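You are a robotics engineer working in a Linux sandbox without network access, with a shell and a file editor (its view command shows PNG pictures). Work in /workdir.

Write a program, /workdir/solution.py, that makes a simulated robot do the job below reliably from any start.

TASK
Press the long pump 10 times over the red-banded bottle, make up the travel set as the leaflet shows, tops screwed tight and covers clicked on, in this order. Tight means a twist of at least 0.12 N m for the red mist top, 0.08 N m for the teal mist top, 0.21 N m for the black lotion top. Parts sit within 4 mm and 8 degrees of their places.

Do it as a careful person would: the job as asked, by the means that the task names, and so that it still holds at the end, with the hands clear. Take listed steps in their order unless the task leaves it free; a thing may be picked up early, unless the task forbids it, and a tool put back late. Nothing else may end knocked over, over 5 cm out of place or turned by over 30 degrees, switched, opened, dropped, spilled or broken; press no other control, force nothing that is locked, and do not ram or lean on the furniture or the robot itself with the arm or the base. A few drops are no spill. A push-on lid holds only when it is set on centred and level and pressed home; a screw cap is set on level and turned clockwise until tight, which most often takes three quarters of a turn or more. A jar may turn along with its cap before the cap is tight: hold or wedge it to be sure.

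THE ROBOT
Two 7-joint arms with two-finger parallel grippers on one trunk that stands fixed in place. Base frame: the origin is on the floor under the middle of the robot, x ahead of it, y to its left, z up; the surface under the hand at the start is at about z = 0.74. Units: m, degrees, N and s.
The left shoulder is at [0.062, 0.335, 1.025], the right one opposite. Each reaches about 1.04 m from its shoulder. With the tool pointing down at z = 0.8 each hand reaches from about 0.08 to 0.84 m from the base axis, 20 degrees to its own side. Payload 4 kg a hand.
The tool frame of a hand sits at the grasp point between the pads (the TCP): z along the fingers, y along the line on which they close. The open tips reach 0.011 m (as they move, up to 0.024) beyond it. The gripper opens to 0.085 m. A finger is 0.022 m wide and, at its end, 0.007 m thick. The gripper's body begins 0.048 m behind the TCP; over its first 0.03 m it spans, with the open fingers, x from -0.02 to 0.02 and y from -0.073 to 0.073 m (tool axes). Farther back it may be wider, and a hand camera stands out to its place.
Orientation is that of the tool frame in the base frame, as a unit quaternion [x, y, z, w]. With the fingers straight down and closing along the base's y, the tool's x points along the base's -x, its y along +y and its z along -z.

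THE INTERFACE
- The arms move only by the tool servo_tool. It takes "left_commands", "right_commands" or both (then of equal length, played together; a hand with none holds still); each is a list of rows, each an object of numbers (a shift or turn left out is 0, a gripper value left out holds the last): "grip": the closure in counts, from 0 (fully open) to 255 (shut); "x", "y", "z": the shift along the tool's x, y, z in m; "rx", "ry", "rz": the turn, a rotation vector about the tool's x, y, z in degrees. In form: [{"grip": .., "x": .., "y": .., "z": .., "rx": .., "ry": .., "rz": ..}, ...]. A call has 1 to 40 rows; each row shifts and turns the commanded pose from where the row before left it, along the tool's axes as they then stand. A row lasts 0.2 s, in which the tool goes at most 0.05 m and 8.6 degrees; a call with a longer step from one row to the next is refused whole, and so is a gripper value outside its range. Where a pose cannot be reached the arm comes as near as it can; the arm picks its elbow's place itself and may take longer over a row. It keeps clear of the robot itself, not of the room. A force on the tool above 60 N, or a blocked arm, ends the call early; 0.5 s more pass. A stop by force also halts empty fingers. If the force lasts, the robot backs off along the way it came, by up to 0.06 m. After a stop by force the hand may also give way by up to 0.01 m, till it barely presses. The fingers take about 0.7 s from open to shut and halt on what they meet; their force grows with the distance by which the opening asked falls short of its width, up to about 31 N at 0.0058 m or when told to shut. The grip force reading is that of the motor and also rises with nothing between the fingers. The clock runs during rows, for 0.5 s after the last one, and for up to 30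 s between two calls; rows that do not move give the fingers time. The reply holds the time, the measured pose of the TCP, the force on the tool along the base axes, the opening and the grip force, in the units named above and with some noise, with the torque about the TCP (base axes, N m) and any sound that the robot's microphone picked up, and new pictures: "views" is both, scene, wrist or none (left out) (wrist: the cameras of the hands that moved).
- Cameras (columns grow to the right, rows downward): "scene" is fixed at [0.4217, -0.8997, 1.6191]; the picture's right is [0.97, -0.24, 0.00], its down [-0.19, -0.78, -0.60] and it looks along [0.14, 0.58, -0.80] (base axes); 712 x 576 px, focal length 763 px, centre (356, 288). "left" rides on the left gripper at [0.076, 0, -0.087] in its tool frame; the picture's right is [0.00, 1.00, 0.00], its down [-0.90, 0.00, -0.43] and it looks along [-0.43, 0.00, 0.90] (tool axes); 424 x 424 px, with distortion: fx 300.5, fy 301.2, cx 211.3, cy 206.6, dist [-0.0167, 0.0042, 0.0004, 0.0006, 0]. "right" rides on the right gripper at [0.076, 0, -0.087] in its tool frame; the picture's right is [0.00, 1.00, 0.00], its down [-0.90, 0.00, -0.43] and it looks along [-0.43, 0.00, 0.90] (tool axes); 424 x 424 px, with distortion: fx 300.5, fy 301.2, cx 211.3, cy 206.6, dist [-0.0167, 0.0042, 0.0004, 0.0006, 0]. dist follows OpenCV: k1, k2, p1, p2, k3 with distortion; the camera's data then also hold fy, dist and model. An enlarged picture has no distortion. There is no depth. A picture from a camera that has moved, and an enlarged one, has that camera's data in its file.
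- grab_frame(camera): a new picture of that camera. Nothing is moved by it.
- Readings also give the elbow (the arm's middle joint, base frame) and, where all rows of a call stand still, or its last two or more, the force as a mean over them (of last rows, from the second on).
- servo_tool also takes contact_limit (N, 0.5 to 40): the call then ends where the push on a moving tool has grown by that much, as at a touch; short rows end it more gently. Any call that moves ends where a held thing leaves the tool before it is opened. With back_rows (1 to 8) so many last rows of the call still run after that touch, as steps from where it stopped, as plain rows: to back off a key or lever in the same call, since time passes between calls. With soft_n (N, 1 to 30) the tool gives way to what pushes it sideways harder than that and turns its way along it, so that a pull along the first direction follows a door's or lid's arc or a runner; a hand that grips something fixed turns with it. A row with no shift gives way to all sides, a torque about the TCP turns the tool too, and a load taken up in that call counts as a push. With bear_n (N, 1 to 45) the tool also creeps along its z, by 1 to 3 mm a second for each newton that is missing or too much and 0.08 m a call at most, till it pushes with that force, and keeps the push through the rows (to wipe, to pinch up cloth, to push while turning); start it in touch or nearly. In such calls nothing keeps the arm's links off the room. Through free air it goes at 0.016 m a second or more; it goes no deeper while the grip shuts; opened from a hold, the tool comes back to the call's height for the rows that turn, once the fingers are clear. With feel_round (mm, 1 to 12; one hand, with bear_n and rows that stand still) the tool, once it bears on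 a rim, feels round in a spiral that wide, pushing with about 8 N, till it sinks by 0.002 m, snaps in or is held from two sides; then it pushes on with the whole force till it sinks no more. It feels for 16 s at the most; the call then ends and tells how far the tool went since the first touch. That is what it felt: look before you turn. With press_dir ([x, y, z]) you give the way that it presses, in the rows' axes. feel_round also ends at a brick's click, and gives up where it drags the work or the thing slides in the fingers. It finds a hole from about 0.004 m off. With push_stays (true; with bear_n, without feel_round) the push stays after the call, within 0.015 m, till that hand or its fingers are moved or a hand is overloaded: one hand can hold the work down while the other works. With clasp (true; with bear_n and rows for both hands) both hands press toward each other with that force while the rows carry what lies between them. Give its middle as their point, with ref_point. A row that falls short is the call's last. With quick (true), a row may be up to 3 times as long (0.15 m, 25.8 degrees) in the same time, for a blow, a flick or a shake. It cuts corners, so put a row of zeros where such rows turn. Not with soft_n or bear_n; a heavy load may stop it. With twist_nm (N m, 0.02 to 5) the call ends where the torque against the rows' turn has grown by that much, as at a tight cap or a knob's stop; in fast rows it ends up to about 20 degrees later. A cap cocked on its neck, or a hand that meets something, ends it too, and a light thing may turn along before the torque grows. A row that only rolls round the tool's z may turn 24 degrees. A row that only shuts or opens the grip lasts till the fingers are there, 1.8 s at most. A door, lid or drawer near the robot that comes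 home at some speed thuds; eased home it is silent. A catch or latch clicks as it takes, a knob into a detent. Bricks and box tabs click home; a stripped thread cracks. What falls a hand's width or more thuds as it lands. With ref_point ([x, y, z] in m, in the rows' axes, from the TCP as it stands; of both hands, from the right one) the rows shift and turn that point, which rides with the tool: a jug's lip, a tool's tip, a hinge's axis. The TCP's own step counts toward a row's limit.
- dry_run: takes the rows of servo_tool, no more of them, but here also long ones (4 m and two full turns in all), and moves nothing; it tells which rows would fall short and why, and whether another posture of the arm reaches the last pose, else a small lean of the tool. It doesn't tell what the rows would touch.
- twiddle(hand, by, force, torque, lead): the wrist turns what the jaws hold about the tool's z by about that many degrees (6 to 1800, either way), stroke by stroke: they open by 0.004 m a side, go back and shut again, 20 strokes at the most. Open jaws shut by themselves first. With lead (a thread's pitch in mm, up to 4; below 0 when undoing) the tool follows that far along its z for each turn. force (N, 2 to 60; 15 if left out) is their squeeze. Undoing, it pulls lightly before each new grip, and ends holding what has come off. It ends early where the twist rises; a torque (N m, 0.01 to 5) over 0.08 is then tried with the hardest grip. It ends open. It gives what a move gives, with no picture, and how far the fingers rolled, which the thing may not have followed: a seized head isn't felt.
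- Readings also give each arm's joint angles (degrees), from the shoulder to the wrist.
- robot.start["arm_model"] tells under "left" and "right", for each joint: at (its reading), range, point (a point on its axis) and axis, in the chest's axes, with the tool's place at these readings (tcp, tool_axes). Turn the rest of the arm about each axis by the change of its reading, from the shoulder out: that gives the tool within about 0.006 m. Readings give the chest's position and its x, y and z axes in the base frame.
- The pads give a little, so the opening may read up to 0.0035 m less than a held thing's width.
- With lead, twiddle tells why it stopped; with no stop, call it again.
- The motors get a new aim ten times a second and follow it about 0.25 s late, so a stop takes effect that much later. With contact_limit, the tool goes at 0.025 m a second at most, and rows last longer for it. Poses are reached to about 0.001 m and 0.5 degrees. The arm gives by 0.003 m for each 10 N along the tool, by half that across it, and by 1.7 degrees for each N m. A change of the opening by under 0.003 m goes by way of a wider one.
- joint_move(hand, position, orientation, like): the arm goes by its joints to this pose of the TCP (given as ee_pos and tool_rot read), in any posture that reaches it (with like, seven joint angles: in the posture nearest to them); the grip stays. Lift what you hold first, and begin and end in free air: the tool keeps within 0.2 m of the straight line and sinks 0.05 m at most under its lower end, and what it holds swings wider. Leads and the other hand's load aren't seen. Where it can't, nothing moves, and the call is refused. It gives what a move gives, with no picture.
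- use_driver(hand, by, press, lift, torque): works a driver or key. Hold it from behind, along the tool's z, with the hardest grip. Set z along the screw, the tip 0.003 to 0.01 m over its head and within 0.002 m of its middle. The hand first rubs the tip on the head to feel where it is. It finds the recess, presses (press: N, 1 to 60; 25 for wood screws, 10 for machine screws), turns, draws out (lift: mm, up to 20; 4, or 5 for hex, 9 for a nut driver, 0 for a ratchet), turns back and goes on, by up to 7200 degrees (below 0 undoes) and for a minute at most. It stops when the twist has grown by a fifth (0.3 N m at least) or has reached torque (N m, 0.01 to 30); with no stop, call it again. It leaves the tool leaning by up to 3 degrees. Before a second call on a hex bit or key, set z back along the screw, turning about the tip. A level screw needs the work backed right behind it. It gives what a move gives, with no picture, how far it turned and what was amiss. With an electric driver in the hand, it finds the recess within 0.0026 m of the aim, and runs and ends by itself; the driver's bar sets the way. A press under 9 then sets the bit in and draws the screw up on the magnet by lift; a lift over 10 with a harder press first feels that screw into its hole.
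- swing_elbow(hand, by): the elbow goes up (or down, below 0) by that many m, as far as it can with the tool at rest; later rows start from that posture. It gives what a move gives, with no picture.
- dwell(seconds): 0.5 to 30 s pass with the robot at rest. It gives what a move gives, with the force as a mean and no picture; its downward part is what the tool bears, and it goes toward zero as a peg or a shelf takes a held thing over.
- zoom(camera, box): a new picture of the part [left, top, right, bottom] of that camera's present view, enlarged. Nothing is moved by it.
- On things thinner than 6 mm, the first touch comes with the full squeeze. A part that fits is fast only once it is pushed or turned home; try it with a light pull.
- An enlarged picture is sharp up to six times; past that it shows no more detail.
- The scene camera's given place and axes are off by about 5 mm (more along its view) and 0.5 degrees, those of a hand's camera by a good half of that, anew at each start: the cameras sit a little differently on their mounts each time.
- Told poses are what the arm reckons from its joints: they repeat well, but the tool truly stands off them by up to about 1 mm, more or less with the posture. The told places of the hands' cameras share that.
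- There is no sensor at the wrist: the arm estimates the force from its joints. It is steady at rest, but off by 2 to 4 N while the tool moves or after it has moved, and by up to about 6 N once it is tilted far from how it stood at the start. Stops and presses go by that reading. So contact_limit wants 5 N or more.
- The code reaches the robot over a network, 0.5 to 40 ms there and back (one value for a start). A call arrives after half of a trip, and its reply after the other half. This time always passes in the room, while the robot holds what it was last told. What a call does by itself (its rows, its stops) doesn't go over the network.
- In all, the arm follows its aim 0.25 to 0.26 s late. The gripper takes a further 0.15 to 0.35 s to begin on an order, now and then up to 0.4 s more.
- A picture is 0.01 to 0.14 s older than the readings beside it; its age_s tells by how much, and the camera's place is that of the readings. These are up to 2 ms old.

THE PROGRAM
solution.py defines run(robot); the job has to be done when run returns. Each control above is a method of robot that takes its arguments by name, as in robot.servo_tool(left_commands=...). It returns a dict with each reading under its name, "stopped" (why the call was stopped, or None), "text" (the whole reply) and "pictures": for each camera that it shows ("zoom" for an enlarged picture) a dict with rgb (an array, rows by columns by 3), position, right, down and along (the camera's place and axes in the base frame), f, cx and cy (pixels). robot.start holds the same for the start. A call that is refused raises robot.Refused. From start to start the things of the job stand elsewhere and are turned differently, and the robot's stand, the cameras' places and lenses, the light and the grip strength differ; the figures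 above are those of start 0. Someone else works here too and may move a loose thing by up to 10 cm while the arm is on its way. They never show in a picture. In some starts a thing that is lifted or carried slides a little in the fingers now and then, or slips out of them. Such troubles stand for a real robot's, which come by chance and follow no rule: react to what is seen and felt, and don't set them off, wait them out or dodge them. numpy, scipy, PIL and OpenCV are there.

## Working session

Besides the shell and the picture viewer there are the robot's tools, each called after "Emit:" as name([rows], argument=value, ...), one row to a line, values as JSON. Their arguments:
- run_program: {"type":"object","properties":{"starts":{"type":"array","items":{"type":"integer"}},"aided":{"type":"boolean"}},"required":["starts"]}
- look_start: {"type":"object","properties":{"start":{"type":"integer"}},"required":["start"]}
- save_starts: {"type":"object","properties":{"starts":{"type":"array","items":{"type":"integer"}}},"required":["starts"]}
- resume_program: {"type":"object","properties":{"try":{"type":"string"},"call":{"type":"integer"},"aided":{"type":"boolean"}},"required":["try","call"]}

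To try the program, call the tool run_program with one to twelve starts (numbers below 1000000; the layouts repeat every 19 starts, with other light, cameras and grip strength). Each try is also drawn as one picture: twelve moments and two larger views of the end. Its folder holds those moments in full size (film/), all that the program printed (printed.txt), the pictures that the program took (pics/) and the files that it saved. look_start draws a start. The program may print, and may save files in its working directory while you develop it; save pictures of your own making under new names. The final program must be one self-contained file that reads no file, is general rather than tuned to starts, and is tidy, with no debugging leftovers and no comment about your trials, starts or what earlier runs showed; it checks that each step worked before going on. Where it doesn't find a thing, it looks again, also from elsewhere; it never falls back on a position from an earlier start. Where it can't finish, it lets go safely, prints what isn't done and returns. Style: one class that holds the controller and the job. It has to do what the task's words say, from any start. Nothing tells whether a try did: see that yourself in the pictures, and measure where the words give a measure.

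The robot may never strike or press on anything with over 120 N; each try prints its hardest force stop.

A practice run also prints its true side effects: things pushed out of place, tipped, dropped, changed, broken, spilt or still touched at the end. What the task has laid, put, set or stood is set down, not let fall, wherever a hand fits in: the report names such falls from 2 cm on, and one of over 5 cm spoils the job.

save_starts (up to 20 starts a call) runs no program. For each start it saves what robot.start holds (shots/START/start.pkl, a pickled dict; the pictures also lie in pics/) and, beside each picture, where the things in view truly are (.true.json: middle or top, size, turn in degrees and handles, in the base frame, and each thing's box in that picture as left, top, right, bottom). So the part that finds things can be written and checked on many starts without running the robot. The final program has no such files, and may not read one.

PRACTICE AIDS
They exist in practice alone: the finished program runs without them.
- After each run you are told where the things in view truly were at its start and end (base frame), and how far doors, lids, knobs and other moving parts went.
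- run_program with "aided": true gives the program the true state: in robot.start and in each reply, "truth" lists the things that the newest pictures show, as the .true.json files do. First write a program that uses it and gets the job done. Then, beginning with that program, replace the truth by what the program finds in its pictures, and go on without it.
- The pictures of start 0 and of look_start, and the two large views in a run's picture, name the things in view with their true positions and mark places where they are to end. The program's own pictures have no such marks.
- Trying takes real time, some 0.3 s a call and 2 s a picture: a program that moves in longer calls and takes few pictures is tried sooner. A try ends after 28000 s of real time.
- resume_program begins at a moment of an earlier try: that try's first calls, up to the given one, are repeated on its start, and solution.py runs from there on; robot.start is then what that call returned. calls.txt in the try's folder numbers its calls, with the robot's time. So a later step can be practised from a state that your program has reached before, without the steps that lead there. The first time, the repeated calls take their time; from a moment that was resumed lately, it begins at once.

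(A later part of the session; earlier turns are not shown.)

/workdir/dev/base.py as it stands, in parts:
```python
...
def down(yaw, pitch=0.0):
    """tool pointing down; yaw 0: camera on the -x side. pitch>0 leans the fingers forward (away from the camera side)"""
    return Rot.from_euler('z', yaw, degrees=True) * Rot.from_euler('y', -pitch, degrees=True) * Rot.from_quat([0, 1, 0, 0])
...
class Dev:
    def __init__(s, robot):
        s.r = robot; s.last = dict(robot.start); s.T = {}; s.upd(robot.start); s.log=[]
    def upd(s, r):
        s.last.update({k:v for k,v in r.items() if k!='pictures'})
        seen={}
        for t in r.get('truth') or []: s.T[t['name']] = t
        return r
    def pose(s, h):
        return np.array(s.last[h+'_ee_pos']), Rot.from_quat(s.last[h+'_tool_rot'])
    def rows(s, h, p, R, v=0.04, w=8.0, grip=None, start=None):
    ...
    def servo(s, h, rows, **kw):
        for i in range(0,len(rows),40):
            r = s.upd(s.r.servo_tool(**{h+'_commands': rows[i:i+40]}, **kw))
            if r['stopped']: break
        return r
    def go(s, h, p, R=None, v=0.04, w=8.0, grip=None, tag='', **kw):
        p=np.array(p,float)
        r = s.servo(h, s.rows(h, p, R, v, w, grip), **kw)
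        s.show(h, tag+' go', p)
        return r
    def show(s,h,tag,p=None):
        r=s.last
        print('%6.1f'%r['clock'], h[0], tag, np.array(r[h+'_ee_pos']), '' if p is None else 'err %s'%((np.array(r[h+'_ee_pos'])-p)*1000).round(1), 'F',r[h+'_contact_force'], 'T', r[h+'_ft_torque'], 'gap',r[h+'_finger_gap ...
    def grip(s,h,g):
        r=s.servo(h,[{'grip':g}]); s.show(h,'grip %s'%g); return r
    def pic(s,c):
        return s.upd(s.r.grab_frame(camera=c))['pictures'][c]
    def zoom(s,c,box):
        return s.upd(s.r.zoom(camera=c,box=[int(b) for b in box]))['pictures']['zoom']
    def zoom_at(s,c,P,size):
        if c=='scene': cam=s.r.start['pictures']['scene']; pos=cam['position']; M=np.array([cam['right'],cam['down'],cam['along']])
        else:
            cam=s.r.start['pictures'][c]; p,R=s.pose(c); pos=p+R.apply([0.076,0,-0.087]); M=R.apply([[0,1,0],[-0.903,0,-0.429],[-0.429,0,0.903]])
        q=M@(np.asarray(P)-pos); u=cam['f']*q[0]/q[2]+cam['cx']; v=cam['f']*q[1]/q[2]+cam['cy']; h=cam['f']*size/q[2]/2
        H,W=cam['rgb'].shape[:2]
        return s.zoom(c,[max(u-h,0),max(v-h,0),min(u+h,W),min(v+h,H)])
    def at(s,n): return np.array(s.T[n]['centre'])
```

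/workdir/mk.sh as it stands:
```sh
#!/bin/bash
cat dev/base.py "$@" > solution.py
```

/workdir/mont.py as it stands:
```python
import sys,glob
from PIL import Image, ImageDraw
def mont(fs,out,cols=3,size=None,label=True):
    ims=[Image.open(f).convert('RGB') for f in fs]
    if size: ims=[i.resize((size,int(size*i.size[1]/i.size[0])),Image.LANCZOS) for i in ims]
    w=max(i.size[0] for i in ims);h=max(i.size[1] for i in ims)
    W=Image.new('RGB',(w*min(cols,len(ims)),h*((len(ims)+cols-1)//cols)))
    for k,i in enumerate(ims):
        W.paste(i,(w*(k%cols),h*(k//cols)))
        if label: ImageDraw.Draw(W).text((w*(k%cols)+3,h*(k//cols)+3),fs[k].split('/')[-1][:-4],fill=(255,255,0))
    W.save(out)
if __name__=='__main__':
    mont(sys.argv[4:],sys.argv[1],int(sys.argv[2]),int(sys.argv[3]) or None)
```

```bash
cd /workdir; cat > dev/kin.py <<'E'
class Arm:
    def __init__(s, m, chest):
        s.q0=np.radians(m['at']); s.lim=np.radians(m['range']); s.P=np.array(m['point'])+chest; s.A=np.array(m['axis'],float); s.A/=np.linalg.norm(s.A,axis=1)[:,None]
        s.tcp=np.array(m['tcp'])+chest; s.R=Rot.from_matrix(np.array(m['tool_axes']).T).as_matrix()
    def fk(s,q):
        R=np.eye(3); t=np.zeros(3); P=[];A=[]
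        for i in range(7):
            P.append(R@s.P[i]+t); A.append(R@s.A[i])
            Ri=cv2.Rodrigues(s.A[i]*(q[i]-s.q0[i]))[0]
            t=t+R@(s.P[i]-Ri@s.P[i]); R=R@Ri
        return R@s.tcp+t, R@s.R, np.array(P), np.array(A)
    def ik(s,p,R,q,it=80,rest=None):
        q=np.array(q,float); R=R.as_matrix()
        for k in range(it):
            pp,RR,P,A=s.fk(q)
            e=np.r_[p-pp,0.3*cv2.Rodrigues(R@RR.T)[0].ravel()]
            J=np.r_[np.cross(A,pp-P).T,0.3*A.T]
            Ji=J.T@np.linalg.inv(J@J.T+1e-4*np.eye(6))
            dq=Ji@e
            if rest is not None and k<it-15: dq+=(np.eye(7)-Ji@J)@(rest-q)*0.2
            dq*=min(1,0.3/max(np.abs(dq).max(),1e-9))
            q=np.clip(q+dq,s.lim[:,0],s.lim[:,1])
        return q,np.linalg.norm(e)
E
cat dev/base.py dev/kin.py > /tmp/k.py; cat >> /tmp/k.py <<'E'
S=pickle.load(open('shots/3/start.pkl','rb'))
L=Arm(S['arm_model']['left'],S['chest position']); Rr=Arm(S['arm_model']['right'],S['chest position'])
print(S['left_ee_pos'],S['left_joint angles'])
rng=np.random.default_rng(0)
for P in ([0.38,-0.15,0.795],[0.42,-0.25,0.795],[0.45,-0.35,0.795]):
  for head in (-90,-60,-45,-30):
    # camera on top: yaw=head+180, pitch negative
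    R=down(head+180,-75)
    q,e=L.ik(np.array(P),R,np.radians([50,40,0,90,0,40,0]),rest=np.radians([50,40,0,90,0,0,0]))
    print(P,head,R.apply([0,0,1]).round(2),R.apply([1,0,0]).round(2),np.degrees(q).round(),round(e,4),L.fk(q)[2][3].round(2))
for s in range(19):
    S=pickle.load(open(f'shots/{s}/start.pkl','rb')); print(s,S['left_ee_pos'],S['left_joint angles'],S['right_ee_pos'],S['right_joint angles'])
E
python3 /tmp/k.py
```

```text
[0.4593, -0.012, 1.1665] [39.8, 32.6, -1.8, 39.6, 1.0, 107.8, 139.1]
[0.38, -0.15, 0.795] -90 [-0.   -0.97 -0.26] [-0.   -0.26  0.97] [ 19.  69. -14. 116.  62. -65.  10.] 0.0 [0.43 0.21 1.18]
[0.38, -0.15, 0.795] -60 [ 0.48 -0.84 -0.26] [ 0.13 -0.22  0.97] [ 49.  70.  -4. 131.   9. -96.   7.] 0.0 [0.32 0.03 1.17]
[0.38, -0.15, 0.795] -45 [ 0.68 -0.68 -0.26] [ 0.18 -0.18  0.97] [ 71.  70.   4. 130. -23. -92. -11.] 0.0 [ 0.19 -0.04  1.17]
[0.38, -0.15, 0.795] -30 [ 0.84 -0.48 -0.26] [ 0.22 -0.13  0.97] [ 87.  68.  10. 122. -49. -74. -14.] 0.0 [ 0.08 -0.06  1.18]
[0.42, -0.25, 0.795] -90 [-0.   -0.97 -0.26] [-0.   -0.26  0.97] [ 29.  69. -13.  99.  59. -59.  -4.] 0.0 [0.41 0.14 1.17]
[0.42, -0.25, 0.795] -60 [ 0.48 -0.84 -0.26] [ 0.13 -0.22  0.97] [ 54.  67.  -3. 113.   4. -75.   3.] 0.0 [0.29 0.02 1.19]
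[0.42, -0.25, 0.795] -45 [ 0.68 -0.68 -0.26] [ 0.18 -0.18  0.97] [ 71.  67.   4. 111. -24. -72.  -3.] 0.0 [ 0.19 -0.03  1.19]
[0.42, -0.25, 0.795] -30 [ 0.84 -0.48 -0.26] [ 0.22 -0.13  0.97] [ 83.  68.   9. 103. -51. -63.   2.] 0.0 [ 0.11 -0.06  1.18]
[0.45, -0.35, 0.795] -90 [-0.   -0.97 -0.26] [-0.   -0.26  0.97] [ 39.  73.  -9.  80.  59. -52. -19.] 0.0 [0.37 0.08 1.15]
[0.45, -0.35, 0.795] -60 [ 0.48 -0.84 -0.26] [ 0.13 -0.22  0.97] [ 59.  69.  -2.  94.  -0. -58.   2.] 0.0 [ 0.27 -0.    1.18]
[0.45, -0.35, 0.795] -45 [ 0.68 -0.68 -0.26] [ 0.18 -0.18  0.97] [ 73.  70.   6.  91. -29. -55.   4.] 0.0 [ 0.18 -0.05  1.17]
[0.45, -0.35, 0.795] -30 [ 0.84 -0.48 -0.26] [ 0.22 -0.13  0.97] [ 79.  72.   4.  80. -57. -55.  21.] 0.0 [ 0.14 -0.06  1.15]
0 [0.3963, 0.4264, 1.1386] [21.8, 4.9, 42.7, 85.5, -3.4, 90.9, -159.2] [0.4394, -0.4377, 1.1347] [32.0, 17.0, 67.5, 79.5, -15.7, 93.7, -146.5]
1 [0.373, -0.0452, 1.1079] [58.3, 24.6, 14.5, 64.1, -6.0, 92.1, 134.7] [0.4258, -0.4405, 1.1086] [36.9, 16.6, 73.1, 86.3, -16.0, 88.7, -144.2]
2 [0.4591, -0.0199, 1.1868] [41.5, 35.3, 1.4, 30.5, -0.9, 114.1, 139.3] [0.3692, -0.3986, 1.1936] [-0.2, 0.7, 12.9, 78.8, -0.2, 100.5, -166.9]
3 [0.4593, -0.012, 1.1665] [39.8, 32.6, -1.8, 39.6, 1.0, 107.8, 139.1] [0.2686, -0.3726, 1.2363] [-73.5, -15.6, -37.7, 80.1, -10.2, 112.1, -147.0]
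4 [0.3984, 0.4188, 1.1727] [19.1, 5.1, 38.7, 78.8, -3.2, 97.2, -160.9] [0.3021, -0.4513, 1.1882] [-54.5, -5.1, -23.8, 84.7, -2.1, 100.0, -149.6]
5 [0.3758, -0.0166, 1.2306] [42.0, 27.0, -13.6, 37.2, 6.8, 116.3, 128.7] [0.4057, -0.4785, 1.1511] [26.8, 12.7, 65.6, 79.5, -11.7, 95.0, -142.8]
6 [0.3732, -0.0443, 1.1086] [58.2, 24.4, 14.4, 64.2, -5.9, 92.1, 134.6] [0.3201, -0.4392, 1.1289] [-114.1, -16.4, -67.0, 94.0, -15.0, 92.4, -132.7]
7 [0.4587, -0.0366, 1.1602] [42.4, 35.6, -0.4, 35.3, 0.3, 109.2, 137.3] [0.307, -0.4483, 1.1346] [-98.1, -10.2, -58.1, 94.1, -8.5, 91.2, -139.7]
8 [0.3752, -0.0263, 1.108] [45.8, 22.7, -4.1, 66.6, 1.5, 90.8, 130.4] [0.3395, -0.4241, 1.1976] [-18.2, -1.8, 0.6, 80.5, 0.1, 101.3, -161.2]
9 [0.4577, -0.0425, 1.1735] [44.3, 37.3, 4.8, 29.4, -3.2, 113.3, 138.2] [0.4239, -0.4381, 1.1641] [32.3, 13.7, 66.0, 76.3, -12.6, 97.7, -148.7]
10 [0.3986, 0.4196, 1.1077] [101.0, -33.0, 76.5, 91.6, 32.2, 95.7, 156.8] [0.3919, -0.4602, 1.1305] [3.4, 5.5, 28.5, 85.7, -2.7, 89.3, -155.1]
11 [0.4504, -0.089, 1.1083] [49.5, 39.0, 7.7, 38.8, -5.0, 102.4, 135.5] [0.3428, -0.4216, 1.2148] [-7.7, -1.3, 10.2, 76.7, 0.2, 104.5, -162.1]
12 [0.4599, -0.0078, 1.1809] [39.5, 33.2, -1.5, 35.7, 0.9, 111.1, 139.5] [0.408, -0.442, 1.1084] [22.4, 8.2, 48.0, 88.6, -6.1, 85.9, -154.3]
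13 [0.4597, -0.0055, 1.1629] [35.5, 32.0, -10.9, 41.9, 6.0, 106.4, 136.9] [0.312, -0.4449, 1.1951] [-35.5, -4.2, -9.4, 83.1, -0.8, 100.9, -154.0]
14 [0.3706, -0.0641, 1.139] [51.0, 27.1, -1.1, 53.9, 0.5, 99.0, 128.0] [0.3938, -0.4878, 1.1576] [4.9, 8.0, 36.7, 78.7, -4.8, 94.9, -148.8]
15 [0.3702, -0.0692, 1.1781] [53.4, 29.2, 3.3, 43.1, -1.7, 107.7, 128.9] [0.3351, -0.4278, 1.1996] [-20.2, -2.2, -0.4, 80.4, 0.0, 101.7, -160.1]
16 [0.3763, 0.0019, 1.2272] [39.6, 24.2, -13.7, 42.5, 6.1, 113.8, 130.3] [0.3355, -0.4273, 1.2099] [-15.3, -1.9, 4.3, 78.3, 0.1, 103.6, -160.4]
17 [0.4571, -0.0518, 1.1539] [44.4, 37.0, 2.2, 33.8, -1.4, 109.1, 136.9] [0.4191, -0.3995, 1.14] [51.3, 18.4, 87.5, 83.5, -18.6, 95.2, -145.7]
18 [0.3759, -0.0005, 1.2388] [43.4, 25.0, -6.4, 38.4, 3.0, 116.7, 132.2] [0.4343, -0.5062, 1.1082] [7.3, 16.0, 45.3, 80.3, -11.3, 88.3, -142.9]
```

```bash
cd /workdir; cat > camu.py <<'E'
import json,numpy as np
from PIL import Image
np.set_printoptions(precision=4,suppress=True,linewidth=200)
def load(f):
    c={k:np.array(v) if isinstance(v,list) else v for k,v in json.load(open(f+'.json')).items()}
    c['rgb']=np.array(Image.open(f+'.png').convert('RGB')); return c
def ray(c,u,v):
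    d=c['along']+c['right']*(u-c['cx'])/c['f']+c['down']*(v-c['cy'])/c.get('fy',c['f']); return d/np.linalg.norm(d)
def onz(c,u,v,z):
    d=ray(c,u,v); return c['position']+d*(z-c['position'][2])/d[2]
def tri(*obs):
    A=np.zeros((3,3));b=np.zeros(3)
    for c,u,v in obs:
        d=ray(c,u,v);M=np.eye(3)-np.outer(d,d);A+=M;b+=M@c['position']
    return np.linalg.solve(A,b)
E
python3 -c "
from camu import *
a=load('runs/003_start7/pics/006_zoom'); b=load('runs/004_start7/pics/017_zoom')
hc=onz(a,1113-712,133,0.948); print('head',hc, onz(a,1166-712,133,0.948))
for z in (0.93,0.935,0.94): print(z,onz(a,852-712,175,z), np.linalg.norm((onz(a,852-712,175,z)-hc)[:2]))
print(tri((a,852-712,175),(b,771-424,1080-848)), tri((a,1113-712,133),(b,535-424,1125-848)))
"
```

```text
head [ 0.7314 -0.6857  0.948 ] [ 0.7322 -0.6989  0.948 ]
0.93 [ 0.723  -0.6228  0.93  ] 0.06343346865908658
0.935 [ 0.7212 -0.6223  0.935 ] 0.06421365666322591
0.94 [ 0.7193 -0.6218  0.94  ] 0.06503936127306792
[ 0.7193 -0.6223  0.9407] [ 0.7311 -0.6862  0.9491]
```

```bash
cd /workdir; cat >> dev/base.py <<'E'
    def fix(s,h,p,R=None,tag='',**kw):
        r=s.servo(h,s.rows(h,np.array(p,float),R,**kw)+[{}])
        for i in range(2):
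            pp,RR=s.pose(h)
            if np.linalg.norm(pp-p)<0.0005 or r['stopped']: break
            r=s.servo(h,s.rows(h,np.array(p,float),R)+[{}])
        s.show(h,tag+' fix',np.array(p)); return r
    def jm(s,h,p,R,like=None):
        r=s.upd(s.r.joint_move(hand=h,position=[float(x) for x in p],orientation=[float(x) for x in R.as_quat()],**({'like':like} if like else {}))); s.show(h,'jm',np.array(p)); return r
def extra(r): return [l for l in r['text'].split('\n') if not l.startswith(('left_','right_','chest','clock','right joints','left joints'))]
def st(d,*ns):
    return ' | '.join('%s %s yaw %s tilt %s z %s'%(n[:8],d.T[n]['centre'],d.T[n].get('yaw'),d.T[n].get('tilt'),d.T[n].get('foot_top_z',d.T[n].get('now'))) for n in ns if n in d.T)
def hole(d,i):
    c=d.T['bamboo caddy']; a=np.radians(c['yaw']); return np.array(c['centre'][:2])+[-0.075,-0.027,0.021,0.073][i]*np.array([np.cos(a),np.sin(a)])
E
cat > dev/e4.py <<'E'
def run(robot):
    d=Dev(robot); h='right'
    r=robot.dry_run(right_commands=[{'x':0.01},{'x':-0.9}]); print(r)
    d.go('left',[0.35,0.3,1.1],down(0))
    B=d.at('red-banded bottle'); R=down(-20,40); ax=R.apply([0,0,1])
    G=np.array([B[0],B[1],0.803])
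    d.go(h,G+[0,0,0.1],R,grip=90)
    d.fix(h,G,R,v=0.03)
    d.grip(h,255); d.pic(h)
    P=np.array(d.T['long pump']['handles'][0]); a=np.radians(150); S=P+0.062*np.array([np.cos(a),np.sin(a),0]); S[2]=0.803
    d.go(h,G+[0,0,0.015],R)
    R=down(-30,40);ax=R.apply([0,0,1])
    d.go(h,[0.5,-0.47,0.91],R)
    d.go(h,[0.70,-0.48,0.91],R)
    d.go(h,[0.70,-0.48,0.82],R)
    d.fix(h,S+[0,0,0.008],R); d.pic(h)
    d.go(h,S-[0,0,0.004],R,v=0.002,contact_limit=5); print(extra(d.last))
    r=robot.dry_run(right_commands=[{'x':0.0}]); print(r)
    d.grip(h,110); print(st(d,'red-banded bottle'))
    d.fix(h,S-0.09*ax,R); d.pic(h)
    d.go(h,S-0.09*ax+[-0.03,0,0.13],R,grip=255)
    R=down(-16,35);ax=R.apply([0,0,1])
    top=P-0.022*ax+[0,0,0.003]
    d.fix(h,top+[0,0,0.015],R); d.pic(h)
    d.go(h,top+[0,0,-0.01],R,v=0.002,contact_limit=5); print(st(d,'long pump'))
    p=d.pose(h)[0]
    for i in range(10):
        d.go(h,d.pose(h)[0]-[0,0,0.003],R); print(extra(d.last),st(d,'long pump','round sanitiser bottle'))
        if d.last[h+'_contact_force'][2]>35: break
    d.zoom_at('scene',S,0.3)
    d.fix(h,p+[0,0,0.008],R); print(extra(d.last),st(d,'long pump','round sanitiser bottle'))
    d.pic(h); d.zoom_at(h,S,0.1)
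E
./mk.sh dev/e4.py
```

```text
(no output)
```

Emit:
run_program(starts=[3], aided=true)

```text
start 3: the program ran to its end; ended at 42 s after 44 calls; force stops 0; side effects: none; picture: runs/007_start3/film.png
truly, at the start (base frame, m): long pump middle [0.791, -0.545, 0.94], slid to -0.0 (shut 0.0, open 0.02); red-banded bottle middle [0.478, -0.535, 0.785], turned -136.0 degrees; bamboo caddy middle [0.612, -0.342, 0.755], turned -97.0 degrees; teal-banded bottle middle [0.464, -0.384, 0.785], turned 33.0 degrees; black-banded bottle middle [0.66, -0.548, 0.785], turned 119.0 degrees; balm jar middle [0.574, -0.562, 0.762], turned -30.0 degrees; red mist top middle [0.724, -0.175, 0.794], turned 179.0 degrees; red cover middle [0.604, -0.172, 0.754], turned -1.0 degrees; teal mist top middle [0.723, -0.223, 0.794], turned 179.0 degrees; teal cover middle [0.626, -0.108, 0.754], turned -1.0 degrees; black lotion top middle [0.725, -0.127, 0.793], turned 179.0 degrees; black lotion pump middle [0.72, -0.127, 0.851], slid to -0.0 (shut 0.0, open 0.006); blue arcade button middle [0.57, -0.025, 0.754], turned 0.0 degrees; red arcade button middle [0.57, 0.035, 0.754], turned 0.0 degrees; red mist button middle [0.724, -0.175, 0.851], slid to -0.0 (shut 0.0, open 0.005); yellow arcade button middle [0.63, -0.025, 0.754], turned 0.0 degrees
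truly, at the end (base frame, m): long pump middle [0.791, -0.545, 0.94], slid to -0.0 (shut 0.0, open 0.02); bamboo caddy middle [0.612, -0.342, 0.755], turned -97.0 degrees; teal-banded bottle middle [0.464, -0.384, 0.785], turned 33.0 degrees; black-banded bottle middle [0.66, -0.548, 0.785], turned 119.0 degrees; balm jar middle [0.574, -0.562, 0.762], turned -30.0 degrees; red mist top middle [0.724, -0.175, 0.794], turned 179.0 degrees; red cover middle [0.604, -0.172, 0.754], turned -1.0 degrees; teal mist top middle [0.723, -0.223, 0.794], turned 179.0 degrees; teal cover middle [0.626, -0.108, 0.754], turned -1.0 degrees; black lotion top middle [0.725, -0.127, 0.793], turned 179.0 degrees; long-spouted pump top middle [0.803, -0.552, 0.829], turned -119.0 degrees; round sanitiser bottle middle [0.803, -0.552, 0.819], turned -119.0 degrees; teal mist button middle [0.723, -0.223, 0.851], slid to -0.0 (shut 0.0, open 0.005); travel set leaflet middle [0.896, -0.237, 0.873], turned -85.0 degrees; red mist button middle [0.724, -0.175, 0.851], slid to -0.0 (shut 0.0, open 0.005); drying stand middle [0.724, -0.175, 0.78], turned -91.0 degrees
truly, parts that move: long pump slides from 0 (shut) to 20 (open) mm: -0 at the start, -0 to 15 on the way, -0 at the end; black lotion pump slides from 0 (shut) to 6 (open) mm: -0 at the start, -0 to -0 on the way, -0 at the end; red mist button slides from 0 (shut) to 5 (open) mm: -0 at the start, -0 to -0 on the way, -0 at the end; teal mist button slides from 0 (shut) to 5 (open) mm: -0 at the start, -0 to -0 on the way, -0 at the end
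 r  go [ 0.7911 -0.5486  0.9699] err [ 0.2 -0.2  1.4] F [-2.6, 0.7, 7.1] T [-0.01, -0.14, 0.09] gap 0.0 28.6 j [7, 51, 53, 68, -59, 48, -145] 
[] long pum [0.791, -0.545, 0.937] yaw None tilt None z 0.0031 | round sa [0.803, -0.552, 0.819] yaw -119.0 tilt 0 z [0.74, 0.898]
  35.4 r  go [ 0.7915 -0.5487  0.9686] err [ 0.4 -0.1  1.7] F [-2.1, 0.6, 6.7] T [0.01, -0.03, 0.01] gap 0.0 28.6 j [7, 51, 53, 67, -58, 49, -146] 
[] long pum [0.791, -0.545, 0.936] yaw None tilt None z 0.0044 | round sa [0.803, -0.552, 0.819] yaw -119.0 tilt 0 z [0.74, 0.898]
  36.1 r  go [ 0.7912 -0.5487  0.9666] err [-0.3  0.   1. ] F [-1.7, -0.4, 9.0] T [0.18, 0.05, 0.19] gap 0.0 28.6 j [7, 51, 53, 68, -59, 48, -145] 
[] long pum [0.791, -0.545, 0.934] yaw None tilt None z 0.0065 | round sa [0.803, -0.552, 0.819] yaw -119.0 tilt 0 z [0.74, 0.898]
  36.8 r  go [ 0.7911 -0.549   0.9645] err [-0.1 -0.3  0.9] F [-2.3, -0.1, 11.1] T [0.18, 0.01, 0.09] gap 0.0 29.0 j [7, 51, 52, 68, -59, 48, -145] 
[] long pum [0.791, -0.545, 0.932] yaw None tilt None z 0.0085 | round sa [0.803, -0.552, 0.819] yaw -119.0 tilt 0 z [0.74, 0.898]
  37.5 r  go [ 0.7916 -0.5488  0.9628] err [0.5 0.2 1.3] F [-3.5, -0.9, 12.2] T [0.18, -0.16, 0.23] gap 0.0 29.3 j [7, 51, 52, 68, -59, 47, -145] 
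[] long pum [0.792, -0.545, 0.93] yaw None tilt None z 0.0102 | round sa [0.803, -0.552, 0.819] yaw -119.0 tilt 0 z [0.74, 0.898]
  38.2 r  go [ 0.7911 -0.5484  0.9612] err [-0.5  0.4  1.4] F [-2.6, 2.3, 12.7] T [-0.14, -0.01, -0.04] gap 0.0 29.0 j [7, 51, 52, 68, -59, 47, -144] 
[] long pum [0.791, -0.545, 0.928] yaw None tilt None z 0.0117 | round sa [0.803, -0.552, 0.819] yaw -119.0 tilt 0 z [0.74, 0.898]
  38.9 r  go [ 0.7916 -0.5491  0.9592] err [ 0.5 -0.7  1. ] F [-3.2, 0.0, 13.4] T [0.26, -0.09, 0.15] gap 0.0 29.3 j [6, 51, 52, 68, -59, 48, -144] 
[] long pum [0.791, -0.545, 0.926] yaw None tilt None z 0.0137 | round sa [0.803, -0.552, 0.819] yaw -119.0 tilt 0 z [0.74, 0.898]
  39.6 r  go [ 0.7916 -0.5491  0.9578] err [0.  0.  1.6] F [-4.4, -0.3, 14.8] T [0.29, -0.22, 0.18] gap 0.0 28.8 j [7, 51, 52, 69, -60, 47, -144] 
[] long pum [0.792, -0.545, 0.925] yaw None tilt None z 0.015 | round sa [0.804, -0.552, 0.819] yaw -119.0 tilt 0 z [0.74, 0.898]
  42.4 r  fix [ 0.7906 -0.5485  0.9818] err [0.1 0.  0.5] F [0.0, -1.0, -1.4] T [0.04, 0.0, 0.0] gap 0.0 28.3 j [7, 50, 53, 66, -57, 50, -147] 
[] long pum [0.791, -0.545, 0.94] yaw None tilt None z -0.0 | round sa [0.803, -0.552, 0.819] yaw -119.0 tilt 0 z [0.74, 0.898]
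```

```bash
cd /workdir; D=$(ls -d runs/* | tail -1); cat $D/printed.txt | cut -c1-420; cd $D/pics; python3 /workdir/mont.py /workdir/v/a.png 4 424 $(ls *.png | grep -v ^000 )
```

```text
{'stopped': None, 'text': 'right hand would fall short: row 2 (row 2: joint 6, 7 at its end (1 is at the shoulder); short by 0.612 m and 2.0 degrees; no clear posture reaches the last pose from here)', 'right hand would fall short': 'row 2 (row 2: joint 6, 7 at its end (1 is at the shoulder); short by 0.612 m and 2.0 degrees; no clear posture reaches the last pose from here)', 'truth': [{'name': 'long pump', 'centre'
   3.1 l  go [0.3506 0.3002 1.1   ] err [0.6 0.2 0. ] F [0.3, 1.7, 0.4] T [-0.2, 0.01, 0.02] gap 0.0852 0.1 j [13, -3, 7, 99, 0, 84, 174] 
   6.2 r  go [ 0.4781 -0.535   0.9032] err [0.1 0.  0.2] F [-0.2, -0.9, -1.2] T [0.09, 0.0, 0.0] gap 0.0553 0.1 j [-51, 21, -25, 135, -10, -14, -160] 
   9.7 r  fix [ 0.4776 -0.5347  0.8029] err [-0.4  0.3 -0.1] F [0.2, -1.6, -1.7] T [0.24, -0.11, -0.02] gap 0.0553 0.1 j [-50, 42, -26, 140, -11, -39, -153] 
  11.0 r grip 255 [ 0.4776 -0.5349  0.8033]  F [0.9, -0.8, 1.2] T [0.14, 0.02, 0.0] gap 0.0308 38.3 j [-51, 42, -26, 140, -10, -39, -153] 
  11.8 r  go [ 0.4781 -0.5343  0.8173] err [ 0.1  0.7 -0.7] F [-1.7, -1.2, -1.4] T [0.13, -0.27, -0.08] gap 0.0308 39.0 j [-50, 39, -26, 139, -12, -35, -153] 
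  13.2 r  go [ 0.5    -0.4697  0.9099] err [ 0.   0.3 -0.1] F [-0.9, -1.2, -1.2] T [0.16, -0.19, 0.01] gap 0.0308 39.2 j [-12, 18, -5, 135, -56, -19, -142] 
  15.2 r  go [ 0.7004 -0.48    0.91  ] err [0.4 0.  0. ] F [-1.1, -1.0, -0.5] T [0.01, -0.23, -0.06] gap 0.0308 38.7 j [-9, 36, -5, 98, -113, -19, -83] 
  16.9 r  go [ 0.7005 -0.4802  0.8203] err [ 0.5 -0.2  0.3] F [-0.6, -1.1, -0.8] T [0.11, -0.14, 0.1] gap 0.0308 39.3 j [20, 52, 42, 103, -107, 12, -108] 
  19.0 r  fix [ 0.7492 -0.5211  0.8111] err [-0.1 -0.1  0.1] F [-0.7, -0.7, 0.0] T [0.02, -0.04, -0.12] gap 0.0308 38.7 j [12, 56, 38, 91, -86, 13, -128] 
  21.2 r  go [ 0.7493 -0.5205  0.8025] err [-0.   0.5  3.5] F [0.2, -1.7, 0.1] T [0.22, -0.05, 0.17] gap 0.0308 38.2 j [11, 56, 37, 92, -93, 11, -120] stopped in row 7 (right hand): the force on the tool changed by as much as was asked; the commanded pose now lies on the row's line, as far along as the tool got
["stopped in row 7 (right hand): the force on the tool changed by as much as was asked; the commanded pose now lies on the row's line, as far along as the tool got"]
{'stopped': None, 'text': 'every row is in reach', 'every row is in reach': '', 'truth': [{'name': 'long pump', 'centre': [0.791, -0.545, 0.94], 'handles': [[0.803, -0.552, 0.948]], 'moves': 'slides', 'axis': [0.0, 0.0, -1.0], 'now': -0.0, 'shut_open': [0.0, 0.02]}, {'name': 'red-banded bottle', 'centre': [0.75, -0.522, 0.786], 'size': [0.031, 0.031, 0.091], 'yaw': -145.0, 'tilt': 0, 'foot_top_z': [0.74, 0.831]}, {'n
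  22.3 r grip 110 [ 0.7493 -0.5205  0.8024]  F [0.7, -0.8, -0.7] T [0.11, -0.01, 0.08] gap 0.0485 0.1 j [11, 56, 37, 92, -93, 11, -120] 
red-band [0.75, -0.522, 0.785] yaw -145.0 tilt 0 z [0.74, 0.831]
  25.4 r  fix [ 0.6999 -0.4932  0.8713] err [ 0.7 -1.1 -0.6] F [-0.4, 0.1, -1.1] T [-0.13, -0.19, -0.16] gap 0.0485 0.0 j [20, 46, 45, 101, -78, 14, -134] 
  26.8 r  go [ 0.6679 -0.4919  1.0019] err [-1.3  0.2 -0. ] F [1.2, -2.5, -1.8] T [0.17, 0.01, -0.04] gap 0.0 29.0 j [34, 38, 68, 99, -55, 32, -154] 
  30.1 r  fix [ 0.7914 -0.5488  0.9834] err [ 0.5 -0.3 -0.6] F [0.1, -1.0, -0.6] T [0.13, -0.08, -0.12] gap 0.0 29.2 j [7, 50, 54, 66, -58, 51, -146] 
  32.6 r  go [ 0.7905 -0.5485  0.9733] err [-0.4  0.  14.3] F [-1.2, -0.4, 0.5] T [0.09, -0.11, -0.05] gap 0.0 28.8 j [7, 50, 53, 68, -59, 48, -145] stopped in row 10 (right hand): the force on the tool changed by as much as was asked; the commanded pose now lies on the row's line, as far along as the tool got
long pum [0.791, -0.545, 0.94] yaw None tilt None z -0.0
  33.3 r  go [ 0.7907 -0.5481  0.9732] err [0.2 0.4 2.9] F [-2.2, -0.2, 2.2] T [0.06, -0.28, -0.02] gap 0.0 29.0 j [7, 51, 53, 68, -58, 49, -146] 
[] long pum [0.791, -0.545, 0.94] yaw None tilt None z -0.0 | round sa [0.803, -0.552, 0.819] yaw -119.0 tilt 0 z [0.74, 0.898]
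  34.0 r  go [ 0.7909 -0.5484  0.9715] err [ 0.2 -0.3  1.3] F [0.1, -0.3, 6.0] T [0.07, 0.19, 0.14] gap 0.0 28.9 j [7, 51, 53, 68, -59, 48, -145] 
[] long pum [0.791, -0.545, 0.939] yaw None tilt None z 0.0015 | round sa [0.803, -0.552, 0.819] yaw -119.0 tilt 0 z [0.74, 0.898]
  34.7 r  go [ 0.7911 -0.5486  0.9699] err [ 0.2 -0.2  1.4] F [-2.6, 0.7, 7.1] T [-0.01, -0.14, 0.09] gap 0.0 28.6 j [7, 51, 53, 68, -59, 48, -145] 
[] long pum [0.791, -0.545, 0.937] yaw None tilt None z 0.0031 | round sa [0.803, -0.552, 0.819] yaw -119.0 tilt 0 z [0.74, 0.898]
  35.4 r  go [ 0.7915 -0.5487  0.9686] err [ 0.4 -0.1  1.7] F [-2.1, 0.6, 6.7] T [0.01, -0.03, 0.01] gap 0.0 28.6 j [7, 51, 53, 67, -58, 49, -146] 
[] long pum [0.791, -0.545, 0.936] yaw None tilt None z 0.0044 | round sa [0.803, -0.552, 0.819] yaw -119.0 tilt 0 z [0.74, 0.898]
  36.1 r  go [ 0.7912 -0.5487  0.9666] err [-0.3  0.   1. ] F [-1.7, -0.4, 9.0] T [0.18, 0.05, 0.19] gap 0.0 28.6 j [7, 51, 53, 68, -59, 48, -145] 
[] long pum [0.791, -0.545, 0.934] yaw None tilt None z 0.0065 | round sa [0.803, -0.552, 0.819] yaw -119.0 tilt 0 z [0.74, 0.898]
  36.8 r  go [ 0.7911 -0.549   0.9645] err [-0.1 -0.3  0.9] F [-2.3, -0.1, 11.1] T [0.18, 0.01, 0.09] gap 0.0 29.0 j [7, 51, 52, 68, -59, 48, -145] 
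[] long pum [0.791, -0.545, 0.932] yaw None tilt None z 0.0085 | round sa [0.803, -0.552, 0.819] yaw -119.0 tilt 0 z [0.74, 0.898]
  37.5 r  go [ 0.7916 -0.5488  0.9628] err [0.5 0.2 1.3] F [-3.5, -0.9, 12.2] T [0.18, -0.16, 0.23] gap 0.0 29.3 j [7, 51, 52, 68, -59, 47, -145] 
[] long pum [0.792, -0.545, 0.93] yaw None tilt None z 0.0102 | round sa [0.803, -0.552, 0.819] yaw -119.0 tilt 0 z [0.74, 0.898]
  38.2 r  go [ 0.7911 -0.5484  0.9612] err [-0.5  0.4  1.4] F [-2.6, 2.3, 12.7] T [-0.14, -0.01, -0.04] gap 0.0 29.0 j [7, 51, 52, 68, -59, 47, -144] 
[] long pum [0.791, -0.545, 0.928] yaw None tilt None z 0.0117 | round sa [0.803, -0.552, 0.819] yaw -119.0 tilt 0 z [0.74, 0.898]
  38.9 r  go [ 0.7916 -0.5491  0.9592] err [ 0.5 -0.7  1. ] F [-3.2, 0.0, 13.4] T [0.26, -0.09, 0.15] gap 0.0 29.3 j [6, 51, 52, 68, -59, 48, -144] 
[] long pum [0.791, -0.545, 0.926] yaw None tilt None z 0.0137 | round sa [0.803, -0.552, 0.819] yaw -119.0 tilt 0 z [0.74, 0.898]
  39.6 r  go [ 0.7916 -0.5491  0.9578] err [0.  0.  1.6] F [-4.4, -0.3, 14.8] T [0.29, -0.22, 0.18] gap 0.0 28.8 j [7, 51, 52, 69, -60, 47, -144] 
[] long pum [0.792, -0.545, 0.925] yaw None tilt None z 0.015 | round sa [0.804, -0.552, 0.819] yaw -119.0 tilt 0 z [0.74, 0.898]
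  42.4 r  fix [ 0.7906 -0.5485  0.9818] err [0.1 0.  0.5] F [0.0, -1.0, -1.4] T [0.04, 0.0, 0.0] gap 0.0 28.3 j [7, 50, 53, 66, -57, 50, -147] 
[] long pum [0.791, -0.545, 0.94] yaw None tilt None z -0.0 | round sa [0.803, -0.552, 0.819] yaw -119.0 tilt 0 z [0.74, 0.898]
```

View /workdir/v/a.png

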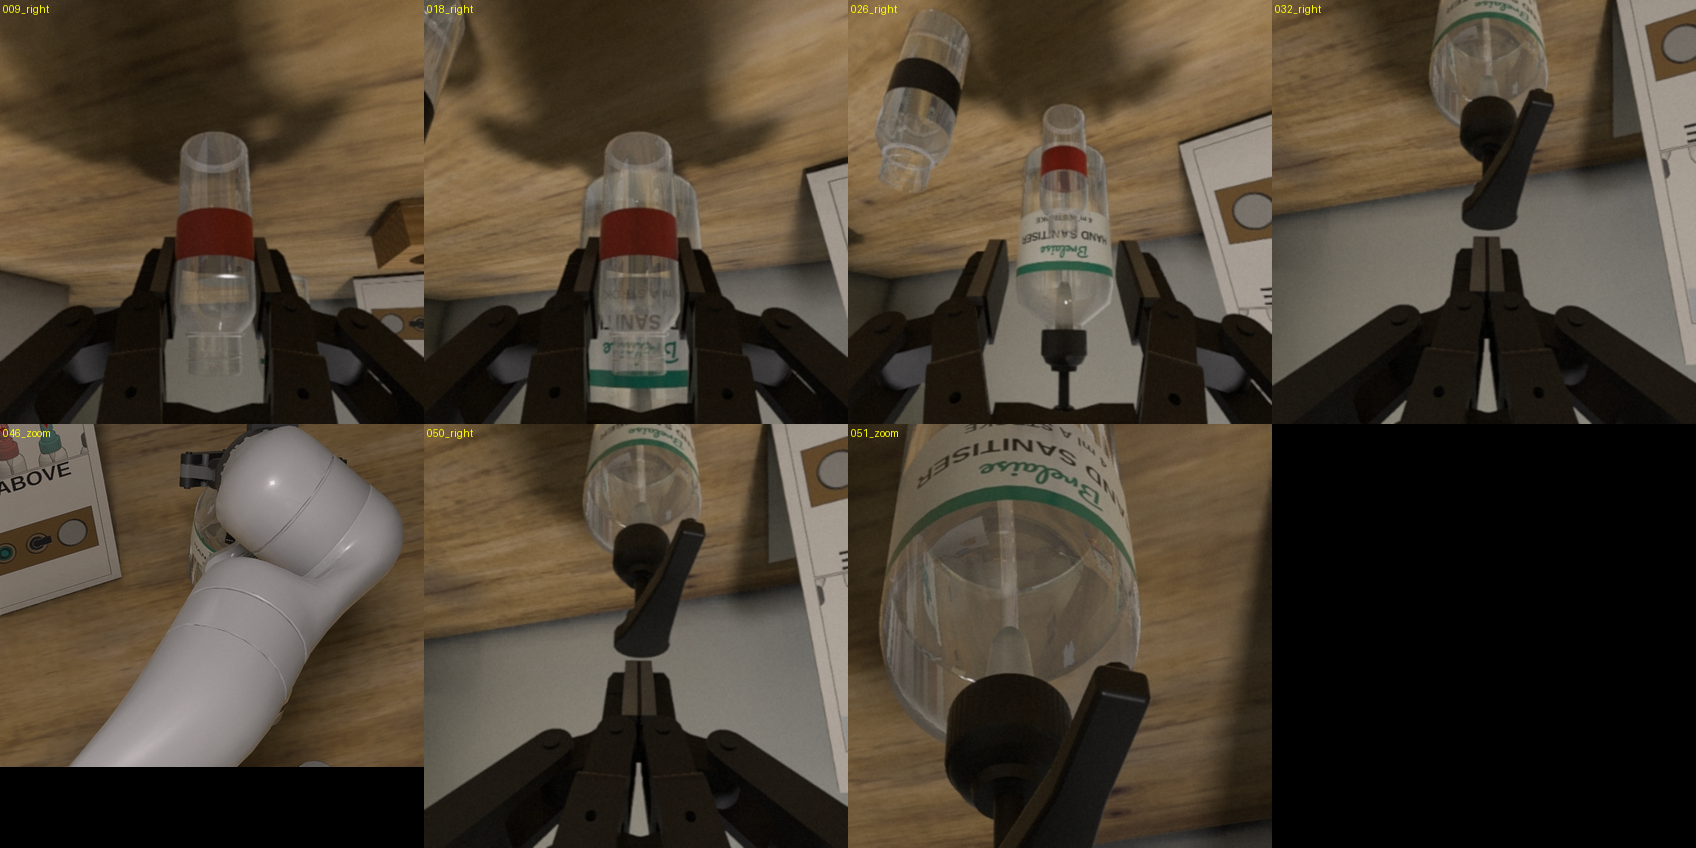

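```bash
cd /workdir; cat >> dev/base.py <<'E'
import builtins
_log=open('log.txt','w')
def print(*a):
    builtins.print(*a,file=_log,flush=True)
E
sed -i "s/r\['stopped'\] or '')/(r['stopped'] or '')[:70])/" dev/base.py
cat > dev/e5.py <<'E'
def run(robot):
    d=Dev(robot); h='right'
    d.pic('scene')
    p,R=d.pose(h); p=np.array([0.7906,-0.5485,0.9733])
    for i in range(3):
        rows=d.rows(h,p-[0,0,0.018],R,v=0.005); rows+=d.rows(h,p-[0,0,0.034],R,v=0.0015,start=(p-[0,0,0.018],R))
        r=d.servo(h,rows,contact_limit=26); d.show(h,'press'); print(extra(r)[1:],st(d,'long pump','round sanitiser bottle'))
        d.go(h,p+[0,0,0.006],R,v=0.015);  print(extra(d.last),st(d,'long pump','round sanitiser bottle'))
    d.go(h,[0.68,-0.49,1.02],R)
    d.go(h,[0.55,-0.38,0.97],down(60),grip=0)
    d.pic('scene'); d.zoom_at('scene',[0.75,-0.52,0.8],0.15)
    C=d.at('bamboo caddy'); R=down(83)
    d.go(h,[C[0],C[1],0.9],R); d.fix(h,[C[0],C[1],0.768],R,v=0.02); d.grip(h,255)
    d.go(h,[C[0],C[1],0.785],R); print(st(d,'bamboo caddy'))
    d.go(h,[0.54,-0.27,0.785],down(50)); R=down(30); d.fix(h,[0.42,-0.22,0.778],R); print(st(d,'bamboo caddy'))
    d.go(h,[0.42,-0.22,0.76],R,v=0.002,contact_limit=6); d.grip(h,0); d.fix(h,[0.42,-0.22,0.95],R); d.pic(h); print(st(d,'bamboo caddy'))
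    # red bottle
    B=d.at('red-banded bottle'); R=down(-30,40); ax=R.apply([0,0,1]); G=np.array([B[0],B[1],0.803])
    d.go(h,[0.6,-0.45,0.97],down(-10,20),grip=100)
    d.go(h,G-0.09*ax,R); d.pic(h); d.zoom_at(h,B,0.11); d.fix(h,G,R,v=0.02); d.grip(h,255)
    d.go(h,G+[-0.03,0.02,0.012],R); d.go(h,G+[-0.06,0.05,0.09],R)
    H=hole(d,0); R=down(75,40)
    d.go(h,[0.56,-0.27,0.89],down(25,40))
    d.go(h,[H[0],H[1],0.89],R); d.fix(h,[H[0],H[1],0.84],R); d.pic(h); print(st(d,'red-banded bottle','bamboo caddy'),H)
    d.go(h,[H[0],H[1],0.803],R,v=0.003,contact_limit=6); print(st(d,'red-banded bottle','bamboo caddy'))
E
./mk.sh dev/e5.py; tail -3 runs/007_start3/calls.txt
```

```text
42 42.4 s servo_tool
43 42.4 s grab_frame
44 42.4 s zoom
```

Emit:
resume_program(try="007_start3", call=44, aided=true)

```text
start 3: the program crashed; ended at 60 s after 10 calls; force stops 0; side effects: none; picture: runs/008_start3/film.png
truly, at the start (base frame, m): long pump middle [0.791, -0.545, 0.94], slid to -0.0 (shut 0.0, open 0.02); red-banded bottle middle [0.478, -0.535, 0.785], turned -136.0 degrees; bamboo caddy middle [0.612, -0.342, 0.755], turned -97.0 degrees; teal-banded bottle middle [0.464, -0.384, 0.785], turned 33.0 degrees; black-banded bottle middle [0.66, -0.548, 0.785], turned 119.0 degrees; balm jar middle [0.574, -0.562, 0.762], turned -30.0 degrees; red mist top middle [0.724, -0.175, 0.794], turned 179.0 degrees; red cover middle [0.604, -0.172, 0.754], turned -1.0 degrees; teal mist top middle [0.723, -0.223, 0.794], turned 179.0 degrees; teal cover middle [0.626, -0.108, 0.754], turned -1.0 degrees; black lotion top middle [0.725, -0.127, 0.793], turned 179.0 degrees; black lotion pump middle [0.72, -0.127, 0.851], slid to -0.0 (shut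 0.0, open 0.006); blue arcade button middle [0.57, -0.025, 0.754], turned 0.0 degrees; red arcade button middle [0.57, 0.035, 0.754], turned 0.0 degrees; red mist button middle [0.724, -0.175, 0.851], slid to -0.0 (shut 0.0, open 0.005); yellow arcade button middle [0.63, -0.025, 0.754], turned 0.0 degrees
truly, at the end (base frame, m): long pump middle [0.791, -0.545, 0.94], slid to -0.0 (shut 0.0, open 0.02); red-banded bottle middle [0.75, -0.522, 0.785], turned -145.0 degrees; bamboo caddy middle [0.612, -0.342, 0.755], turned -97.0 degrees; teal-banded bottle middle [0.464, -0.384, 0.785], turned 33.0 degrees; black-banded bottle middle [0.66, -0.548, 0.785], turned 119.0 degrees; balm jar middle [0.574, -0.562, 0.762], turned -30.0 degrees; red mist top middle [0.724, -0.175, 0.794], turned 179.0 degrees; red cover middle [0.604, -0.172, 0.754], turned -1.0 degrees; teal mist top middle [0.723, -0.223, 0.794], turned 179.0 degrees; teal cover middle [0.626, -0.108, 0.754], turned -1.0 degrees; black lotion top middle [0.725, -0.127, 0.793], turned 179.0 degrees; teal mist button middle [0.723, -0.223, 0.851], slid to -0.0 (shut 0.0, open 0.005); red mist button middle [0.724, -0.175, 0.851], slid to -0.0 (shut 0.0, open 0.005); long-spouted pump top middle [0.803, -0.552, 0.829], turned -119.0 degrees; black lotion pump middle [0.72, -0.127, 0.851], slid to -0.0 (shut 0.0, open 0.006); drying stand middle [0.724, -0.175, 0.78], turned -91.0 degrees
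truly, parts that move: long pump slides from 0 (shut) to 20 (open) mm: -0 at the start, -0 to 20 on the way, -0 at the end; black lotion pump slides from 0 (shut) to 6 (open) mm: -0 at the start, -0 to -0 on the way, -0 at the end; red mist button slides from 0 (shut) to 5 (open) mm: -0 at the start, -0 to -0 on the way, -0 at the end; teal mist button slides from 0 (shut) to 5 (open) mm: -0 at the start, -0 to -0 on the way, -0 at the end
Traceback (most recent call last):
  File "solution.py", line 91, in run
    d.pic('scene'); d.zoom_at('scene',[0.75,-0.52,0.8],0.15)
                    ~~~~~~~~~^^^^^^^^^^^^^^^^^^^^^^^^^^^^^^^
  File "solution.py", line 56, in zoom_at
    if c=='scene': cam=s.r.start['pictures']['scene']; pos=cam['position']; M=np.array([cam['right'],cam['down'],cam['along']])
                       ~~~~~~~~~~~~~~~~~~~~~^^^^^^^^^
KeyError: 'scene'
```

```bash
cd /workdir; cat > last.sh <<'E'
#!/bin/bash
D=$(ls -d runs/* | tail -1); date; echo $D; cat $(find $D -name log.txt) | cut -c1-${1:-230}; cd $D/pics; python3 /workdir/mont.py /workdir/v/a.png 4 424 $(ls *.png | grep -v ^000 | tail -${2:-8})
E
chmod +x last.sh; ./last.sh
```

```text
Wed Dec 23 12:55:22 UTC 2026
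runs/008_start3
  46.3 r press [ 0.7916 -0.5489  0.9558]  F [-3.4, 0.2, 15.9] T [0.16, -0.03, 0.04] gap 0.0 28.9 j [7, 51, 51, 70, -60, 45, -143] 
[] long pum [0.792, -0.545, 0.923] yaw None tilt None z 0.0171 | round sa [0.804, -0.552, 0.819] yaw -119.0 tilt 0 z [0.74, 0.898]
  47.2 r  go [ 0.7915 -0.5486  0.9698] err [ 0.9 -0.1 -9.5] F [0.6, -1.4, 6.6] T [0.24, -0.11, -0.14] gap 0.0 29.0 j [6, 51, 52, 67, -57, 49, -146] 
[] long pum [0.791, -0.545, 0.937] yaw None tilt None z 0.0032 | round sa [0.803, -0.552, 0.819] yaw -119.0 tilt 0 z [0.74, 0.898]
  50.5 r press [ 0.7909 -0.5486  0.9527]  F [-3.9, 1.0, 19.4] T [0.15, -0.18, 0.19] gap 0.0 28.7 j [6, 51, 50, 70, -59, 45, -143] 
[] long pum [0.791, -0.545, 0.92] yaw None tilt None z 0.02 | round sa [0.803, -0.552, 0.819] yaw -119.0 tilt 0 z [0.74, 0.898]
  51.5 r  go [ 0.7908 -0.5484  0.9676] err [  0.2   0.1 -11.7] F [1.5, -1.3, 6.9] T [0.18, -0.05, -0.08] gap 0.0 28.4 j [6, 51, 52, 67, -57, 48, -146] 
[] long pum [0.79, -0.545, 0.935] yaw None tilt None z 0.0052 | round sa [0.803, -0.552, 0.819] yaw -119.0 tilt 0 z [0.74, 0.898]
  54.8 r press [ 0.791  -0.5486  0.9526]  F [-2.8, 0.1, 22.1] T [0.19, 0.02, 0.16] gap 0.0 29.0 j [7, 52, 52, 70, -60, 46, -144] 
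[] long pum [0.791, -0.545, 0.92] yaw None tilt None z 0.02 | round sa [0.803, -0.552, 0.819] yaw -119.0 tilt 0 z [0.74, 0.898]
  55.7 r  go [ 0.7908 -0.5487  0.9667] err [  0.2  -0.2 -12.6] F [1.0, -1.3, 7.6] T [0.15, -0.19, -0.1] gap 0.0 29.5 j [6, 51, 52, 67, -58, 49, -146] 
[] long pum [0.79, -0.545, 0.934] yaw None tilt None z 0.0065 | round sa [0.803, -0.552, 0.819] yaw -119.0 tilt 0 z [0.74, 0.898]
  57.1 r  go [ 0.6796 -0.4895  1.0131] err [-0.4  0.5 -6.9] F [-1.0, -1.6, -1.5] T [0.21, -0.24, 0.07] gap 0.0 28.3 j [22, 34, 58, 91, -51, 42, -143] 
  59.8 r  go [ 0.55   -0.3805  0.9698] err [ 0.  -0.5 -0.2] F [-2.0, -1.7, -0.8] T [0.39, -0.17, -0.07] gap 0.0848 0.0 j [21, 33, 44, 84, -23, 73, -94] 
```

View /workdir/v/a.png

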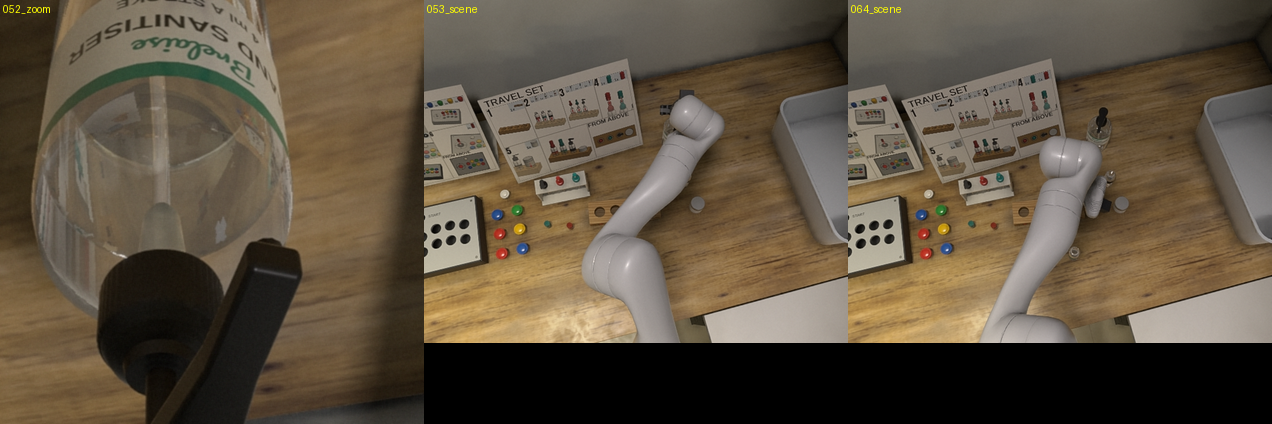

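```bash
cd /workdir; python3 - <<'E'
s=open('dev/base.py').read()
s=s.replace("return s.upd(s.r.grab_frame(camera=c))['pictures'][c]","s.cams[c]=s.upd(s.r.grab_frame(camera=c))['pictures'][c]; return s.cams[c]")
s=s.replace("s.log=[]","s.log=[]; s.cams=dict(robot.start.get('pictures') or {})")
s=s.replace("cam=s.r.start['pictures']['scene']","cam=s.cams['scene']").replace("cam=s.r.start['pictures'][c]","cam=s.cams[c]")
s=s.replace("    def zoom_at(s,c,P,size):\n","    def zoom_at(s,c,P,size):\n        if c not in s.cams: s.pic(c)\n")
open('dev/base.py','w').write(s)
s=open('dev/e5.py').read()
a=s.index("    p,R=d.pose(h)"); b=s.index("    C=d.at(")
s=s[:a]+s[b:]
s+="""    d.grip(h,100); p,R=d.pose(h); d.go(h,p-0.08*R.apply([0,0,1]),R); d.pic(h); print(st(d,'red-banded bottle','bamboo caddy'))
    d.go(h,[0.55,-0.3,0.98],down(60))
"""
open('dev/e6.py','w').write(s)
E
./mk.sh dev/e6.py; tail -2 runs/008_start3/calls.txt
```

```text
53 59.8 s servo_tool
54 59.8 s grab_frame
```

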